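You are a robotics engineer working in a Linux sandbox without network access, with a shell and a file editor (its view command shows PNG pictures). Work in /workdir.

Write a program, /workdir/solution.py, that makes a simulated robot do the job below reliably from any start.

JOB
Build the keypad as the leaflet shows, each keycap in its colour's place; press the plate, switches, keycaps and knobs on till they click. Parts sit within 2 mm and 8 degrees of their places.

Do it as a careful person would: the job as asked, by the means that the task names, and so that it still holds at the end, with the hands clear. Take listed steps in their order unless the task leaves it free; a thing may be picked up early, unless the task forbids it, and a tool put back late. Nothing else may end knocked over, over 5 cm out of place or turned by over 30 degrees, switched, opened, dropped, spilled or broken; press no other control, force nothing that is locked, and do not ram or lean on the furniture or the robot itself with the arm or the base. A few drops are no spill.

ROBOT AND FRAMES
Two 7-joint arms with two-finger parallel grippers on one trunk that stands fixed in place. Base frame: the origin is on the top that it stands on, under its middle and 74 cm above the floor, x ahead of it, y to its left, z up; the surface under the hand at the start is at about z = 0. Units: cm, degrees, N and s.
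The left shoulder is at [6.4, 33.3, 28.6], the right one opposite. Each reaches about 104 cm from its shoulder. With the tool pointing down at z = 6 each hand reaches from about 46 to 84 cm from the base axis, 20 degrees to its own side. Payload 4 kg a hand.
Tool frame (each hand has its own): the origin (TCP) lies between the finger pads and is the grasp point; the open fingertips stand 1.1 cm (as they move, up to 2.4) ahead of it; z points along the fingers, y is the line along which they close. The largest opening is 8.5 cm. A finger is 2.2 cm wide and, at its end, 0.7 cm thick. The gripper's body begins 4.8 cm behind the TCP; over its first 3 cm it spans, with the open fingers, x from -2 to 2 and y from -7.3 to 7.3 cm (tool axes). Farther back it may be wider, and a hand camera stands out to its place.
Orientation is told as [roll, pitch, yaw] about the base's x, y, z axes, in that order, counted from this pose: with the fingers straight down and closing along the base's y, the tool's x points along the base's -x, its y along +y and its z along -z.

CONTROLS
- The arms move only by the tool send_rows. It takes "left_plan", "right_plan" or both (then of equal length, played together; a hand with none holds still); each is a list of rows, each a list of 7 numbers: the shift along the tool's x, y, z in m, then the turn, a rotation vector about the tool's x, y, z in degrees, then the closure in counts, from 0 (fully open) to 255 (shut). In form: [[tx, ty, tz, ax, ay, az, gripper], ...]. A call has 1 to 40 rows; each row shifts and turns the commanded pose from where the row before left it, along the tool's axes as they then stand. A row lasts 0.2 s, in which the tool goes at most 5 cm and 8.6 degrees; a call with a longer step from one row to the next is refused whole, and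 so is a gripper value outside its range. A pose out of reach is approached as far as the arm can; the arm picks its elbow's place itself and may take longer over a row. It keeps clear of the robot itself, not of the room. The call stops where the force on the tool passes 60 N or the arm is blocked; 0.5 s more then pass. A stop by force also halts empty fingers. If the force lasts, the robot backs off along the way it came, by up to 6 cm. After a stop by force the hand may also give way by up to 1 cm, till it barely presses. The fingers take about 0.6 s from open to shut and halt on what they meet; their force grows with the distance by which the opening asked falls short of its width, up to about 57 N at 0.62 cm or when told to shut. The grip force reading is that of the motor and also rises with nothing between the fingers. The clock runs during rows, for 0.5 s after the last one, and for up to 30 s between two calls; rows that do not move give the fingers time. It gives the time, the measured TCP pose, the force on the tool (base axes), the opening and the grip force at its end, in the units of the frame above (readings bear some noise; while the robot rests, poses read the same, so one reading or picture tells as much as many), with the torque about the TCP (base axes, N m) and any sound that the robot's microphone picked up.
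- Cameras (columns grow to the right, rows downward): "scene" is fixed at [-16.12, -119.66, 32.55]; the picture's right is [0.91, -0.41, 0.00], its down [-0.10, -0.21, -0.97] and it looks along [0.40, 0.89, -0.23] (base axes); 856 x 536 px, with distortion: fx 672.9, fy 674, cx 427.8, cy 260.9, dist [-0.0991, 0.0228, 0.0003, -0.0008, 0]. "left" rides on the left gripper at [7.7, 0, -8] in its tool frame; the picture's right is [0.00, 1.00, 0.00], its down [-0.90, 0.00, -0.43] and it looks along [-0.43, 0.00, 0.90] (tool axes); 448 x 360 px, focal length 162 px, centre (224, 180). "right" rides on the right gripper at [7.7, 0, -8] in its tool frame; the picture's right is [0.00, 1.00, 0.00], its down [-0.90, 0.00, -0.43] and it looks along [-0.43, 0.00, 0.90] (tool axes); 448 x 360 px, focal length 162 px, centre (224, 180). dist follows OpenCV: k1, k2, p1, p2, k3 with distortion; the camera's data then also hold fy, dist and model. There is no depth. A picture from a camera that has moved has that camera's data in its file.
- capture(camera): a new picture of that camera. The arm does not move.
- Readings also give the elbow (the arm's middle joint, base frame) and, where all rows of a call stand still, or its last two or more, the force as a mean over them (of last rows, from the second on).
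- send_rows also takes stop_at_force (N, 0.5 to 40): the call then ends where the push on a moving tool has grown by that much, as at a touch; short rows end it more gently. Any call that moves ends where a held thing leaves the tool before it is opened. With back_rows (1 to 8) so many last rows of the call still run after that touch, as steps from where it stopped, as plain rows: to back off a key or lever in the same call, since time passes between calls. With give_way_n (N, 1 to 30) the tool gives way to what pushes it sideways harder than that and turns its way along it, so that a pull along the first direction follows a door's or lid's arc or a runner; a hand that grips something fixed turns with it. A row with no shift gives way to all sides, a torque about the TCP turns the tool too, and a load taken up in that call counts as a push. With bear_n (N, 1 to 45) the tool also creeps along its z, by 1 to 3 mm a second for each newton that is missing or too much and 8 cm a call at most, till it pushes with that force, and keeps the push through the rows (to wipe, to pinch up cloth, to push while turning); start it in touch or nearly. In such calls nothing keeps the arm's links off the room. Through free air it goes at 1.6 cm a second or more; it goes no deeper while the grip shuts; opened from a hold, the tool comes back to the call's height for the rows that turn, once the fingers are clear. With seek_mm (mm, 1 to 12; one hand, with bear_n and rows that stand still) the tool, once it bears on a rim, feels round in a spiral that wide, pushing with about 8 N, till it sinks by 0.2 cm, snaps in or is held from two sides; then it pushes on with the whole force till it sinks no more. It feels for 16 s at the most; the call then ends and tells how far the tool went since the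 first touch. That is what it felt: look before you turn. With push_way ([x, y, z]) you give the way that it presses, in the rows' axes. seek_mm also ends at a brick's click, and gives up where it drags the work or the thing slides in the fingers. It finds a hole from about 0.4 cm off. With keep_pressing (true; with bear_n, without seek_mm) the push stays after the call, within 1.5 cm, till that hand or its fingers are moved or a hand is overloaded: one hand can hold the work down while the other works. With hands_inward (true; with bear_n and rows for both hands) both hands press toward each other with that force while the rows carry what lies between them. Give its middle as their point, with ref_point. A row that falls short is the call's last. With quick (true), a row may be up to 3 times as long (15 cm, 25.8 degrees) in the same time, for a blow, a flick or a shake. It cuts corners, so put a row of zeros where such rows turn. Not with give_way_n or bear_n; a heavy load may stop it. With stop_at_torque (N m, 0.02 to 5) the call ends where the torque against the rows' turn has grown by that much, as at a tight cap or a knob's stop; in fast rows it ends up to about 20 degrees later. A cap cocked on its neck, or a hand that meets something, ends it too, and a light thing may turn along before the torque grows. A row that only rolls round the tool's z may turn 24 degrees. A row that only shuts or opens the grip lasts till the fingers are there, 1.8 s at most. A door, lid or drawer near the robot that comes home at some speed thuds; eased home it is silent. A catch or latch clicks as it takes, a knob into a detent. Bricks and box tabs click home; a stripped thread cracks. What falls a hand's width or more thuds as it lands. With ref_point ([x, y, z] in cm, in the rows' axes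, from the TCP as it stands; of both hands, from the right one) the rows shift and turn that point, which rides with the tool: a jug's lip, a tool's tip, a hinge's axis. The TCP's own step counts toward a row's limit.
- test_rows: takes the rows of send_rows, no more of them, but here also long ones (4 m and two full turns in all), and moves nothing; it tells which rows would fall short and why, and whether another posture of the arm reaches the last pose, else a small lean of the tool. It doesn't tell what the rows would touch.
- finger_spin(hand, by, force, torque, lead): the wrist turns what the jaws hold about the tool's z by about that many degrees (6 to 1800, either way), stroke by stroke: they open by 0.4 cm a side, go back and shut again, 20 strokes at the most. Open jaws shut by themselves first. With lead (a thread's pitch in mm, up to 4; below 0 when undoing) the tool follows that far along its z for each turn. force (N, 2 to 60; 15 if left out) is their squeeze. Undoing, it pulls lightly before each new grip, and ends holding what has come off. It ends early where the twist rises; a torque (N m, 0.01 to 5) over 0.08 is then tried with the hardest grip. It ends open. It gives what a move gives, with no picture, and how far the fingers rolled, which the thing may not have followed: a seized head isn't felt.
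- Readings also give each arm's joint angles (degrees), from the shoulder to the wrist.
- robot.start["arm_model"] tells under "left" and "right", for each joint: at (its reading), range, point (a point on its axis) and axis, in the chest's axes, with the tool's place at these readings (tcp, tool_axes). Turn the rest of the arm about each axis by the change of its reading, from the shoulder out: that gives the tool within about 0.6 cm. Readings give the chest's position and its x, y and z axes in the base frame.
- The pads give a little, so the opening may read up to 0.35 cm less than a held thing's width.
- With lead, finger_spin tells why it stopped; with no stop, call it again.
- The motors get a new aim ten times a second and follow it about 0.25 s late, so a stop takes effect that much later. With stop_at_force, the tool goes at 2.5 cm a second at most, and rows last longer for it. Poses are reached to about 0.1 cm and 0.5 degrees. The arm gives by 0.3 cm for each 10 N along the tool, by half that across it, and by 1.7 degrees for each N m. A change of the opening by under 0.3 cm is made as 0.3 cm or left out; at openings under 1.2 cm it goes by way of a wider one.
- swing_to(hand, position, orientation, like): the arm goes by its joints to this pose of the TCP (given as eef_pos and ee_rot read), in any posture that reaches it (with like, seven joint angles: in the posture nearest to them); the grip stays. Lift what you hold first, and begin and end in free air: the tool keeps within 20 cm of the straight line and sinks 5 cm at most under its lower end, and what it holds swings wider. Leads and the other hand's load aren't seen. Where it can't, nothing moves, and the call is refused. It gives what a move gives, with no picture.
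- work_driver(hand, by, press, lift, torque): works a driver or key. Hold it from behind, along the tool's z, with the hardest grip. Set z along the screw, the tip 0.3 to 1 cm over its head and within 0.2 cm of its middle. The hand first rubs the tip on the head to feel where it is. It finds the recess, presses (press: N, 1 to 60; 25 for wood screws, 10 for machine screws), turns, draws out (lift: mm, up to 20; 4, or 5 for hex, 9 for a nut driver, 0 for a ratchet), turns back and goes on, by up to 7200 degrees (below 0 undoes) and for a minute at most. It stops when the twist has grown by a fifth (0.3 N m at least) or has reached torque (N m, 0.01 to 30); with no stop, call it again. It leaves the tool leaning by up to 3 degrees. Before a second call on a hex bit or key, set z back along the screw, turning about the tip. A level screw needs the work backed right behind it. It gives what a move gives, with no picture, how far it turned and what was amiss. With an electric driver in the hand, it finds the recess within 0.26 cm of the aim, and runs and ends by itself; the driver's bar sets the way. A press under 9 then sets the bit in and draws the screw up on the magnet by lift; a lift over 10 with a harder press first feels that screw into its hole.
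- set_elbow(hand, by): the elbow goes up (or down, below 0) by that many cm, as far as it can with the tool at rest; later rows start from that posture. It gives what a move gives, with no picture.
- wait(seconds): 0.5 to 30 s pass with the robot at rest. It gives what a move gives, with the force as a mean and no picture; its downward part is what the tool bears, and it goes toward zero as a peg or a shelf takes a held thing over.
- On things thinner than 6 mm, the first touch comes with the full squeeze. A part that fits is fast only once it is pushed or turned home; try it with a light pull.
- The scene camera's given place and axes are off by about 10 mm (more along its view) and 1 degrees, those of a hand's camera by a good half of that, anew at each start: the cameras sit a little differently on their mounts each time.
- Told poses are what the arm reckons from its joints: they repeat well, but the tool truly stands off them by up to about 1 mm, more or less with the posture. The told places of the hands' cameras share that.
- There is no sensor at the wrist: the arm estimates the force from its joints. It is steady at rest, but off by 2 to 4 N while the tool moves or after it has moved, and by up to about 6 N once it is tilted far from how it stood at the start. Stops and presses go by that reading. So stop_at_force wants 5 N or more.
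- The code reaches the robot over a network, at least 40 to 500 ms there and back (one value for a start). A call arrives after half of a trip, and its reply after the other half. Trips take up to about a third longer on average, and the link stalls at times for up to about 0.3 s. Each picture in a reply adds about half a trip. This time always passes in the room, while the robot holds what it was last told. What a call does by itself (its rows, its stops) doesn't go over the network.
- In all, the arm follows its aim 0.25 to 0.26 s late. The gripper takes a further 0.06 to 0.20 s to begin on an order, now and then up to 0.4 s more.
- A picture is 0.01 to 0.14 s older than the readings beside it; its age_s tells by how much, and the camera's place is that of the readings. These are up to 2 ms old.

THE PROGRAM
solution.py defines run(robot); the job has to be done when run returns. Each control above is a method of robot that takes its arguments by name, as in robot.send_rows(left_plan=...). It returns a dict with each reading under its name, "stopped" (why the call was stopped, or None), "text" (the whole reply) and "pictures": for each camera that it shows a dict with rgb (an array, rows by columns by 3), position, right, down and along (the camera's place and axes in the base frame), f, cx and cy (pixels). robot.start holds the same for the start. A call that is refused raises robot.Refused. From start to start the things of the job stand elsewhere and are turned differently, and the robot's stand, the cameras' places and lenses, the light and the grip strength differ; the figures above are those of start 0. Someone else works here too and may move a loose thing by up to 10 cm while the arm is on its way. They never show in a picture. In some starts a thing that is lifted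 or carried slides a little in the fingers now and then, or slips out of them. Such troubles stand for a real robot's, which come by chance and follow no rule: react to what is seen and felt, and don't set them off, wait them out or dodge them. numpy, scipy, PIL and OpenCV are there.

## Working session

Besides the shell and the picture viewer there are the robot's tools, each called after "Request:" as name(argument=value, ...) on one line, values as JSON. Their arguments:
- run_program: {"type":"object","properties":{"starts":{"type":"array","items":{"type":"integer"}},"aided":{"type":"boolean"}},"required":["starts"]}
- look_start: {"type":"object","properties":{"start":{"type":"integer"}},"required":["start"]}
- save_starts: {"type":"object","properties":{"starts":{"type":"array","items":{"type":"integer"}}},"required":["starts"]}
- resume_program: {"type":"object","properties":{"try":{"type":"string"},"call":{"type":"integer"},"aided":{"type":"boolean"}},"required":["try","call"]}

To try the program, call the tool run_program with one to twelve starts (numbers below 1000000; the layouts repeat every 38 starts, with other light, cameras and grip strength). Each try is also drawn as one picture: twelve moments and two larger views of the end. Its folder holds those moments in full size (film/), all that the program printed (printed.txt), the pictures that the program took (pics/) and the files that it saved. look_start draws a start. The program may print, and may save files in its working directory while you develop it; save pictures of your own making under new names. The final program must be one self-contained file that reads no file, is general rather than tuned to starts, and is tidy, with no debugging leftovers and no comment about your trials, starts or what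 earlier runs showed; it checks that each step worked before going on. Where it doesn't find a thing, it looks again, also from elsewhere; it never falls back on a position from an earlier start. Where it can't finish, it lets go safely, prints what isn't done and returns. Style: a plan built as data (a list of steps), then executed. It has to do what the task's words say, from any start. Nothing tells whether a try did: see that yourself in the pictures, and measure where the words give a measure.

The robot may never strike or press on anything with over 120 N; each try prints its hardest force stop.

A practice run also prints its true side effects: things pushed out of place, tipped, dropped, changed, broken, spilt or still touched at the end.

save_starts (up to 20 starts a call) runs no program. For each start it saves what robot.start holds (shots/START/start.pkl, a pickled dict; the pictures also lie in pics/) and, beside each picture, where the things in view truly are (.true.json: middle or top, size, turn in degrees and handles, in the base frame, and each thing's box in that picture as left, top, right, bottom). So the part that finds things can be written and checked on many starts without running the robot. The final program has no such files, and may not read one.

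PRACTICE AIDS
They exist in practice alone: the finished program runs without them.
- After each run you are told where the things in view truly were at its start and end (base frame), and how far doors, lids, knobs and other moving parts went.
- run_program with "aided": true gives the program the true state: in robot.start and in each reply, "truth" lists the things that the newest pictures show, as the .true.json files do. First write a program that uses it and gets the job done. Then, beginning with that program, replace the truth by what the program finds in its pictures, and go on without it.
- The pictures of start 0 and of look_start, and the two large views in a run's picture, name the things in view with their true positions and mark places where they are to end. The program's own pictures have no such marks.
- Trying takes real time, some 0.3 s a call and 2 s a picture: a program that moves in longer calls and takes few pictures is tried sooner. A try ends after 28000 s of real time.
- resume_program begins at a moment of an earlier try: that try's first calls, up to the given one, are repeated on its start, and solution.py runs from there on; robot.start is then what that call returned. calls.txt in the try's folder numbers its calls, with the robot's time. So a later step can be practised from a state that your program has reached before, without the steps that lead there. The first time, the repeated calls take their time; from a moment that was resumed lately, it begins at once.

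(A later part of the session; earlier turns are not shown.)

```bash
cd /workdir; wc -l src/*.py; cat src/60_grasps.py
```

```text
    26 src/00_head.py
   141 src/10_geom.py
   436 src/20_arm.py
   326 src/30_edges.py
   265 src/40_parts.py
   412 src/50_bench.py
   353 src/60_grasps.py
   581 src/70_job.py
    25 src/x1.py
    15 src/x2.py
    32 src/x3.py
    35 src/x4.py
    12 src/x5.py
    34 src/x6.py
    35 src/x7.py
    14 src/x8.py
    27 src/x9.py
    57 src/x_base.py
    54 src/x_env.py
    26 src/y1.py
    41 src/y_lab.py
   106 src/z_debug.py
    18 src/z_fault.py
    23 src/z_fault1.py
  3094 total


# ---------------------------------------------------------------- how to take a part, and where to bring it

CLEARANCE = 0.1         # the least gap between a pad and anything else
LEANS = range(-175, 181, 5)
HANDLE = 0.68           # the width of a shaft, and of the plate between two holes


def plane_grid(xs, zs):
    return np.stack(np.meshgrid(xs, zs), -1).reshape(-1, 2)


def pad_axes(lean):
    """The tool's x and z in the x-z plane of a part, as columns."""
    return facing(0, lean)[::2, ::2]


@dataclass(eq=False)
class Hold:
    """How the fingers take a kind of part. They close along the y of a frame that is the part's own, rolled."""
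    width: float
    face: tuple             # the half length, bottom and top of the strip on each side on which a pad bears
    rolls: range
    home: float = 0.0       # its height over the case's underside, when it is fitted
    slack: float = 0.0      # how far over that the fingers may have to let it go
    caught: float = 0.0     # if it stops higher than that over its home, it has missed its seat
    tries: tuple = ()       # at its seat: for each, whether the hand feels round for the seat after a miss
    rests: tuple = ()       # each tilt at which it lies still, with the tilts from which it falls to it

    @functools.lru_cache(None)
    def grips(self, lean):
        """Where the middle of the fingertips may stand (x, z) with the tool at a lean, and the cost of each place."""
        half, low, high = self.face
        long = half > 2
        face = plane_grid(np.linspace(-half, half, 217 if long else 17), np.linspace(low, high, 5))
        tips = plane_grid(np.arange(-7, 7.1, 0.5) if long else np.arange(-1.6, 1.61, 0.1), np.arange(-1.3, 1.31, 0.05))
        local = (face - tips[:, None]) @ pad_axes(lean)
        covered = ramp(np.abs(local[..., 0]), 1.1, 0.98) * ramp(local[..., 1], 0, -0.12)
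        share = covered.mean(1) * max(1, half / 1.1)
        off_centre = np.abs(covered @ face[:, 0] / (covered.sum(1) + 1e-9)) / half
        depth = -local[..., 1].min(1)
        good = share > 0.22
        return tips[good], (1.6 * (1 - np.sqrt(share)) + (1.5 if long else 0.5) * off_centre + 0.03 * depth)[good]

    def tool(self, lean, tips):
        """The tool's pose in the rolled frame."""
        R = facing(0, lean)
        return pose(np.array([tips[0], 0, tips[1]]) - R[:, 2] * tip_reach(self.width), R)


HOLDS = {
    CIRCUIT_BOARD: Hold(4.4, (10.7, 0.0, BOARD_HEIGHT), range(90, 360, 180), CASE_HEIGHT, 0.22, 0.42,
                        (False, True, True)),
    PLATE: Hold(4.6, (10.8, 0.15, PLATE_HEIGHT), range(90, 360, 180), CASE_HEIGHT + BOARD_HEIGHT, 0.02, 0.32,
                (True, True, True)),
    SWITCH: Hold(1.54, (0.78, -0.095, -0.015), range(0, 360, 90), 1.975, 0.3, 0.7, (False,), (
        (31, (31, 20, 40)), (0, (0,)), (75, (75, 65, 82)), (110, (110, 100)), (136, (136,)))),
    KEYCAP: Hold(1.8, (0.88, -0.5, 0.3), range(0, 360, 90), 3.08, 0.0, 0.32, (True,), (
        (0, (0, 15, 30, 40)), (93, (93, 80, 100)), (113, (113,)), (180, (180,)))),
    KNOB: Hold(2.0, (0.3, -0.55, 0.55), range(0, 360, 15), 3.4, 0.0, 0.8, (True,), (
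        (0, (0, 15, 28)), (90, (90, 78, 102)), (180, (180,))))}
ANYHOW = Hold(0.9, (0.6, -1.1, -0.08), range(0, 360, 15))       # in a level frame at the top of a part, however it lies


class Section:
    """The room for the pads on both sides of a part, in the plane across their closing line."""

    STEP = 0.2
    DEPTHS = np.array([0, 0.6, 1.2, 2.1, 3.0])
    OUTLINE = np.vstack([plane_grid(np.linspace(-1.1, 1.1, 9), [0]),
                         plane_grid([-1.1, 0, 1.1], np.linspace(-0.3, -3, 10))])
    LAYERS = np.searchsorted(DEPTHS, -OUTLINE[:, 1] - 0.01)

    def __init__(self, frame, hold, opening, room):
        self.hold = hold
        self.low = -np.array([min(hold.face[0], 6) + 5.6, 5.0])
        xs, zs = (np.arange(low, -low + self.STEP, self.STEP) for low in self.low)
        backs = opening / 2 + thickness(self.DEPTHS)
        ys = np.r_[np.linspace(hold.width / 2, backs[0], 4, endpoint=False), backs]
        points = np.stack(np.meshgrid(xs, np.r_[ys, -ys], zs, indexing="ij"), -1)
        gaps = room.distance(apply(frame, points), 0.6).reshape(len(xs), 2, len(ys), len(zs)).min(1)
        self.gaps = np.minimum.accumulate(gaps, 1)[:, 4:].transpose(1, 2, 0).astype(np.float32, "C")

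    @functools.lru_cache(256)
    def blocked(self, lean):
        """For each of the hold's grips at a lean: infinite where the pads have no room, else 0."""
        tips, _ = self.hold.grips(lean)
        if not len(tips):
            return np.zeros(0)
        cells = (tips[:, None] + self.OUTLINE @ pad_axes(lean).T - self.low) / self.STEP
        gaps = [sample(layer, cells[:, self.LAYERS == k]).min(1) for k, layer in enumerate(self.gaps)]
        return np.where(np.min(gaps, 0) >= CLEARANCE, 0, np.inf)


def hover(T, opening, blankets, load=NOTHING):
    """T, lifted over the blankets; the pads keep to their planes."""
    up = unit(Z - T[2, 1] * T[:3, 1])
    points = apply(T, np.vstack([finger_points(round(opening, 1)), palm_points(round(opening, 1)), load]))
    lift = max(1.5, (Bench.LYING + 0.6 - points[:, 2].min()) / up[2])
    while lift < 15 and blankets.gap(points + lift * up) < 0.55:
        lift += 0.25
    return shifted(T, lift * up)


def handles(kind):
    """Grips for a long part that lies askew, the best first.

    The circuit board is taken by a shaft; the plate between two holes, with a corner of a pad in each.
    """
    grips = []
    if kind is CIRCUIT_BOARD:
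        for y, yaw, lean in itertools.product(SHAFTS, range(0, 360, 30), range(-30, 31, 10)):
            R = facing(yaw, lean)
            grips.append((0.5 * abs(R[0, 1]) + 0.015 * abs(lean - 5), (0, y, 1.05 + 1.1 * abs(R[2, 0])), R))
    else:
        for y, yaw, lean, sign in itertools.product(KEYS[1:] + PITCH / 2, (0, 180), range(15, 46, 5), (1, -1)):
            R = facing(yaw, sign * lean)
            corner = R @ (sign * (1.1 + 0.57 * R[2, 2]), 0, 0.57 * abs(R[2, 0]))
            grips.append((0.15 * abs(y) + 0.03 * abs(lean - 28), corner + (0, y, PLATE_HEIGHT), R))
    return [pose(tips - R[:, 2] * tip_reach(HANDLE), R) for _, tips, R in sorted(grips, key=lambda grip: grip[0])]


def pinched(points):
    """How wide a thing is between the pads, from its points in the tool frame."""
    across = points[(np.abs(points[:, 0]) < 1.1) & (points[:, 2] < tip_reach(ANYHOW.width) - 0.1), 1]
    return np.ptp(across) if len(across) else 0.0


def standing(kind, tilt):
    """The pose of a part that is tipped about its y and touches the level plane through the origin."""
    R = turn(Y, tilt)
    return pose(-Z * (kind.points @ R[2]).min(), R)


@dataclass(eq=False)
class Goal:
    """Where the rolled frame may be let go: in the pose release on any of the sites. It then falls to the pose rest."""
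    sites: list
    release: np.ndarray
    rest: np.ndarray            # None in the keypad
    section: Section
    costs: dict                 # of each lean that it allows


@dataclass
class Move:
    """A way to take a part and to bring it somewhere."""
    hand: Hand
    hold: Hold
    width: float            # of the part between the fingers
    opening: float
    start: np.ndarray           # the part's pose, rolled to suit its goal
    grip: np.ndarray            # the tool's pose in the part's frame
    goal: np.ndarray
    rest: np.ndarray            # the pose in which it then lies; None in the keypad


class Planner:
    """Finds the moves that bring a loose part to its place in the keypad, by way of the bench where it has to."""

    # How much wider than a part the fingers open, the berth of loose things, and the reach to spare
    CARES = ((1.05, 0.3, 1.0), (0.6, 0.03, 0.4))

    def __init__(self, bench, hands, part, home):
        """hands are in the order of preference."""
        self.bench, self.hands, self.part, self.home, self.hold = bench, hands, part, home, HOLDS[part.kind]
        self.blankets = Room(bench.blankets())
        ground = bench.ground(CLEARANCE * (part.kind is CIRCUIT_BOARD))     # so thin that the fingers need all of it
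        self.rooms = {(hand, berth): Room(ground + bench.things(part, berth) + other.body(parked=True))
                      for hand, other in (hands, hands[::-1]) for _, berth, _ in self.CARES}
        self.budget = 30        # of poses on the bench from which to plan on

    def workable(self, hand, T, opening, berth, spare):
        """Whether a hand can come down to T and stand there, with some of its reach to spare."""
        room, opening = self.rooms[hand, berth], round(opening, 1)
        if not Chain.SPAN[0] + spare < hand.chain.span(T) < Chain.SPAN[1] - spare:
            return False
        if room.gap(apply(T, palm_points(opening)), 0.3) < 0.25:
            return False
        q = hand.chain.solve(T)
        if q is None or hand.gaps(T, q, room, opening)[1:].min() < 0.25:
            return False
        way = between(T, hover(T, opening, self.blankets), 0.8)
        postures = hand.chain.follow(q, way) if hand.chain.span(way[-1]) < Chain.SPAN[1] - spare else None
        return postures is not None and hand.chain.solve(way[-1]) is not None and all(
            np.all(hand.gaps(A, posture, room, opening) > (CLEARANCE / 2, 0.2, 0.2))
            for A, posture in zip(way, postures))

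    def failed(self, T):
        """How often a grasp much like T has come to nothing."""
        return sum(np.all(np.less(apart(T, old), (3, 20))) for old in self.part.failures)

    def seats(self):
        """The goals in the keypad. The camera is on the upper side, so that it looks down along the part."""
        hold, room = self.hold, self.rooms[self.hands[0], self.CARES[1][1]]
        if self.part.kind.long:
            costs = {lean: 0.025 * abs(lean) for lean in range(-10, 31, 5)}
        else:
            costs = {lean: 0.012 * abs(lean - 22) for lean in range(0, 41, 5)}
        rolls = range(0, 360, 30) if self.part.kind is KNOB else (90, 270)
        sites = [self.home @ pose(R=turn(Z, roll)) for roll in rolls]
        return [Goal([site], np.eye(4), None, Section(shifted(site, Z * (hold.slack + CLEARANCE)), hold,
                                                      hold.width + 0.8, room), costs) for site in sites]

    def sites(self):
        """Level frames on free spots of the kit's board; first those in which the hand leans along the board."""
        spots = sorted(self.bench.spots(self.part), key=lambda spot: np.linalg.norm(spot - self.part.place))
        return [pose(spot, self.bench.kit[:3, :3] @ turn(Z, yaw)) for yaws in (
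            (90, 270), (60, 120, 240, 300), (0, 180, 30, 150, 210, 330)) for spot in spots for yaw in yaws]

    def stage(self, hold, release, rest, tilt, cost):
        """A goal on the kit's board, with the rolled frame tipped by tilt."""
        slants = {lean: (lean - tilt + 180) % 360 - 180 for lean in LEANS}
        return Goal(self.sites, release, rest, Section(release, hold, 3.0, Room([self.bench.top])),
                    {lean: cost + 0.004 * abs(slant) for lean, slant in slants.items() if -40 <= slant <= 60})

    def stages(self):
        """The goals on the kit's board; the more upright the part comes to lie, the better."""
        kind, goals = self.part.kind, []
        for (rest, tilts), sign, drop in itertools.product(self.hold.rests, (1, -1), (0.0, 0.2, 0.4)):
            cost = 1.5 * (rest > 40) + 1.5 * (rest > 100) + 1.2 * drop
            goals += [self.stage(self.hold, shifted(standing(kind, sign * tilt), drop * Z), standing(kind, sign * rest),
                                 sign * tilt, cost + 0.008 * abs(tilt - rest))
                      for tilt in tilts if sign > 0 or 0 < tilt < 180]
        return goals

    def ideas(self, T, goals, play, berth):
        """The grips on the part in pose T that leave the pads room there and at a goal, with their costs."""
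        hold, kind = goals[0].section.hold, self.part.kind
        if hold is ANYHOW:
            base = pose(np.r_[T[:2, 3], apply(T, kind.points)[:, 2].max()])
        else:
            base = T @ pose(R=turn(Z, heading(T[2, :2]) if kind is KNOB else 0))
        for roll in hold.rolls:
            frame = base @ pose(R=turn(Z, roll))
            if abs(frame[2, 1]) > 0.75:
                continue
            inner = inverse(frame) @ T if hold is ANYHOW or kind.long else np.eye(4)    # the part in the frame
            opening = play + (2 * np.abs(apply(inner, kind.points)[:, 1]).max() if hold is ANYHOW else hold.width)
            section = Section(frame, hold, opening, self.rooms[self.hands[0], berth])
            ends = [goal for goal in goals if not kind.long or goal.sites[0][:3, 0] @ frame[:3, 0] > 0]
            for lean in LEANS:
                slant = angle(frame[:3, :3] @ facing(0, lean)[:, 2], -Z)
                for goal in [goal for goal in ends if lean in goal.costs] if slant < 64 else ():
                    tips, costs = hold.grips(lean)
                    costs = costs + section.blocked(lean) + goal.section.blocked(lean)
                    if np.isfinite(costs).any():
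                        grip = hold.tool(lean, tips[costs.argmin()])
                        failed = self.failed(frame @ grip)
                        cost = costs.min() + goal.costs[lean] + 0.004 * slant + 0.6 * failed + 0.3 * opening
                        if hold is ANYHOW:
                            cost += 4 * (1 - pinched(apply(inverse(grip) @ inner, kind.points)) / (opening - play))
                        if failed < 2:
                            yield cost, opening, frame, inner, grip, goal

    def moves(self, T, goals):
        """The workable moves from pose T, the best first."""
        for play, berth, spare in self.CARES:
            rated, takes, tried = [], {}, set()
            for (cost, *idea, grip, goal), hand in itertools.product(self.ideas(T, goals, play, berth), self.hands):
                if goal.rest is None:
                    cost += 0.04 * max(hand.chain.span(goal.sites[0] @ grip) - 66, 0)
                rated.append((cost + 0.1 * self.hands.index(hand), hand, *idea, grip, goal))
            for _, hand, opening, frame, inner, grip, goal in sorted(rated, key=lambda idea: idea[0]):
                key = (hand, *np.round(frame @ grip, 1).ravel())
                if key not in takes:
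                    takes[key] = self.workable(hand, frame @ grip, opening, berth, spare)
                for site in goal.sites if takes[key] else ():
                    end, rest = site @ goal.release, None if goal.rest is None else site @ goal.rest @ inner
                    key = (hand, rest is None or round(rest[2, 2], 1), *np.round(site[:3, 3]),
                           *np.round((end @ grip)[:3, :3], 1).ravel())
                    if key not in tried and self.workable(hand, end @ grip, opening - play + 0.8, berth, 1.0):
                        yield Move(hand, goal.section.hold, opening - play, opening, frame @ inner,
                                   inverse(inner) @ grip, end @ inner, rest)
                    tried.add(key)

    def fingertip_pose(self, hand, point, overlap):
        """A pose in which the lower edge of a hand's shut fingertips overlaps a point of the keypad, or None."""
        options = []
        for yaw, lean in itertools.product((90, 270, 60, 120, 240, 300), (*range(10, 46, 5), *range(-45, -9, 5))):
            R = self.home[:3, :3] @ facing(yaw, lean)
            T = pose(point - R @ ((overlap - 1.1) * np.sign(lean), 0, tip_reach(0)), R)
            options.append((abs(lean) + 0.3 * apart(T, hand.aim)[1] + 20 * bool(yaw % 90)
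                            + 2 * max(hand.chain.span(T) - 66, 0), T))
        return next((T for _, T in sorted(options, key=lambda option: option[0])
                     if self.workable(hand, shifted(T, 0.3 * Z), 0.0, self.CARES[0][1], 0.5)), None)

    def shove(self):
        """How shut fingertips push the part out into the open: the hand, its first pose and its shift; or None."""
        place, points = self.part.place, apply(self.part.pose, self.part.kind.points)
        walls = Room(self.bench.things(self.part) + (self.bench.board if place[2] < BOARD[1][2] + 0.3 else []))
        room, options = self.rooms[self.hands[0], self.CARES[1][1]], []
        top, track = points[:, 2].max(), np.linspace(0, 3, 7)[:, None]
        for yaw in range(0, 360, 15):
            way = turn(Z, yaw) @ X
            free = walls.distance(place + track * way, 3.0)
            if free.min() < min(free[0], 1.0) - 0.1 or free[-1] < 1.3:
                continue
            for roll, lean, side, depth, aside in itertools.product(
                    range(0, 360, 90), (0, -22, 22, -40, 40), (0, -15, 15), (0.9, 0.6, 0.35), (0, -0.6, 0.6)):
                R = facing(yaw + roll, lean, side)
                tips = (finger_points(0) - Z * tip_reach(0)) @ R.T
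                start = np.r_[place[:2], top - depth - tips[:, 2].min()] + aside * np.cross(Z, way)
                front = (tips[tips[:, 2] + start[2] < top] @ way).max()
                start += (((points - place) @ way).min() - front - 0.25) * way
                if room.gap(start + tips + track[:, None] * way) > CLEARANCE:
                    cost = 0.02 * (abs(lean) + abs(side)) + abs(aside) - 2 * depth - free[-1]
                    options.append((cost, pose(start - R[:, 2] * tip_reach(0), R), track[-1] * way))
        for (_, T, shift), hand in itertools.product(sorted(options, key=lambda option: option[0]), self.hands):
            if all(self.workable(hand, shifted(T, k * shift), 0.0, self.CARES[1][1], 0.5) for k in (0, 1, 0.5)):
                return hand, T, shift
        return None

    def salvage(self, T):
        """A move that lays a long part back on a pair of rests, or None."""
        play, berth, spare = self.CARES[1]
        room, kind = self.rooms[self.hands[0], berth], self.part.kind
        rests = sorted((self.bench.kit @ pose(place) for place in RESTS), key=lambda rest: apart(rest, T)[0])
        for grip, hand, rest in itertools.product(handles(kind), self.hands, rests):
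            goal, fingers = shifted(rest, 0.2 * Z), apply(grip, finger_points(round(HANDLE + play, 1)))
            gap = min(room.gap(apply(T, fingers)), room.gap(apply(goal, kind.points)))
            if gap > CLEARANCE / 2 and self.failed(T @ grip) < 2 and all(
                    self.workable(hand, end @ grip, HANDLE + play, berth, spare) for end in (T, goal)):
                return Move(hand, ANYHOW, HANDLE, HANDLE + play, T, grip, goal, rest)
        return None

    def detours(self, T):
        """The moves onto the kit's board: by the part's faces, else however the fingers can get at it."""
        yield from self.moves(T, self.stages)
        level = pose(Z * (np.ptp(apply(T, self.part.kind.points)[:, 2]) + 0.1))
        yield from self.moves(T, [self.stage(ANYHOW, level, shifted(level, -0.1 * Z), 0, 0)])

    def first_move(self, T, depth=3):
        """The first move of a whole way from pose T into the keypad, or None."""
        move, hopeless = next(self.moves(T, self.seats), None), []
        if move or not depth:
            return move
        if self.part.kind.long:
            return self.salvage(T)
        for move in self.detours(T):
            if any(np.all(np.less(apart(move.rest, other), (1, 10))) for other in hopeless):
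                continue
            self.budget -= 1
            if self.first_move(move.rest, 0 if move.rest[2, 2] > 0.7 else depth - 1):
                return move
            hopeless.append(move.rest)
            if self.budget <= 0:
                break
        return None
```

```bash
cd /workdir; cat t71.py; echo ------; cat t72.py; echo -----; cat src/z_fault.py
```

```text
import t25
from t25 import *
def lean_on(x,top,side,w):
    # low edge on the board, underside on the keypad's edge; x = distance from that edge to the low edge
    th=np.degrees(np.arctan2(top-1,x)); low=np.array([21.7+side*(2.3+x),0,1.0]); R=turn(Y,side*th)
    return pose(low-R@(side*w,0,0),R)
for st in (0,10,33):
  for kind,top,w in((CIRCUIT_BOARD,2.2,2.2),(PLATE,2.25,2.3)):
    for side in(1,-1):
      for x in (2.1,2.7,3.3,4.0):
        b,hands=world(st); dy=5*(st==33)
        b.loose=[p for p in b.loose if p.long or not(abs(p.place[0]-21.7-side*4)<3.5 and abs(p.place[1]+43-dy)<12)]
        if kind is PLATE: b.loose=[p for p in b.loose if p.kind is not CIRCUIT_BOARD]; b.fitted.append(Part(CIRCUIT_BOARD,None,pose(Z*1.2)))
        p=[p for p in b.loose if p.kind is kind][0]; p.pose=shifted(lean_on(x,top,side,w),Y*(-43+dy))
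        t0=time.time(); m=Planner(b,hands,p,b.keypad@Step(kind).home).first_move(p.pose)
        print(st,kind.name[:5],side,x,'tilt %.0f'%p.tilt,m and desc(m)[:60] if m is None or m.rest is None else '%s o%.1f y%.0f %s goal z %.2f y %.0f'%(m.hand.name,m.opening,m.grip[1,3],[round(v) for v in (heading(m.grip[:3,0]),np.degrees(np.arcsin(m.grip[2,0])),np.degrees(np.arcsin(m.grip[2,1])))],m.goal[2,3],m.goal[1,3]),'%.1fs'%(time.time()-t0))
print('fallen')
for st,P in((0,pose((27,-42.92,1.89),turn(Y,-18))),(10,pose((27.36,-43.86,1.7),turn(Y,-15))),(1,pose((34.36,-50.5,1.59),turn(Y,26))),(0,pose((27,-42.92,1.0))),(0,pose((28.5,-46.7,1.85),turn(Y,20))),(0,pose((28.5,-46.7,1.85),turn(Y,-20)))):
    b,hands=world(st); b.loose=[p for p in b.loose if p.kind is not CIRCUIT_BOARD and (p.long or not(abs(p.place[0]-P[0,3])<3 and abs(p.place[1]-P[1,3])<12))]; b.fitted.append(Part(CIRCUIT_BOARD,None,pose(Z*1.2)))
    p=[p for p in b.loose if p.kind is PLATE][0]; p.pose=P
    t0=time.time(); m=Planner(b,hands,p,b.keypad@Step(PLATE).home).salvage(p.pose)
    print(st,P[:3,3],m and '%s y%.0f %s goal y %.0f'%(m.hand.name,m.grip[1,3],[round(v) for v in (heading(m.grip[:3,0]),np.degrees(np.arcsin(m.grip[2,0])))],m.goal[1,3]),'%.1fs'%(time.time()-t0))
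F=finger_points(1.3)
for g in handles(PLATE)[:60:7]:
    T=g@pose(Z*tip_reach(.68)); c=apply(T,[(-1.1,0,0),(1.1,0,0)]); c=c[c[:,2].argmin()]; u=g[:3,0]*np.sign(g[2,0]); v=-g[:3,2]; d=.52-c[2]
    print('depth %.2f chord %.2f %.2f'%(d,(c+u*d/u[2])[0],(c+v*d/v[2])[0]),end='; ')
------
from t25 import *
for st,P in((0,pose((27,-42.92,1.89),turn(Y,-18))),(0,pose((28.5,-46.7,1.85),turn(Y,-20)))):
    b,hands=world(st); b.loose=[p for p in b.loose if p.kind is not CIRCUIT_BOARD and (p.long or not(abs(p.place[0]-P[0,3])<3 and abs(p.place[1]-P[1,3])<12))]; b.fitted.append(Part(CIRCUIT_BOARD,None,pose(Z*1.2)))
    p=[p for p in b.loose if p.kind is PLATE][0]; p.pose=P; pl=Planner(b,hands,p,b.keypad@Step(PLATE).home)
    rows={}
    for g in handles(PLATE):
        key=(round(abs(heading(g[:3,0]))),round(np.degrees(np.arcsin(g[2,0]))))
        s=''.join(h.name[0].upper() if pl.workable(h,E@g,1.28,.03,.4) else '.' for h in hands for E in [P]+[b.kit@pose(r)@pose(Z*.2) for r in RESTS])
        rows.setdefault(key,{})[round(g[1,3])]=s
    for k in sorted(rows):
        if any(v[0]!='.' or v[3]!='.' for v in rows[k].values()): print(k,' '.join('%d:%s'%kv for kv in sorted(rows[k].items())))
    print()
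-----


# ================= development only: drops on purpose, to practise the recovery
_aim, _steps = Builder.aim_at_seat, leaflet_steps
DROPS = {CIRCUIT_BOARD: 3, PLATE: 3}; Builder.ATTEMPTS = 16
def leaflet_steps(colours): return _steps(colours)[:2]
def aim(s, part, move, seat):
    if not DROPS.get(part.kind): return _aim(s, part, move, seat)
    DROPS[part.kind] -= 1
    rng = np.random.default_rng(int(abs(s.bench.keypad[0, 3]) * 1e6) + sum(DROPS.values()))
    hand = move.hand; over = s.above(hand, s.bench.keypad @ seat @ move.grip)
    k = rng.uniform()
    off = np.array([rng.uniform(0.5, 6), 0, 0]) if DROPS[part.kind] else np.array([6 + 3.6 * k, (12.6 if part.kind is CIRCUIT_BOARD else -12.6) * k, 0])
    hand.travel(s.air(hand, part), hand.chain.within(shifted(over, off)))
    log('FAULT drop at', off)
    hand.grip(move.width + 0.6)
    raise Trouble('dropped on purpose')
Builder.aim_at_seat = aim
```

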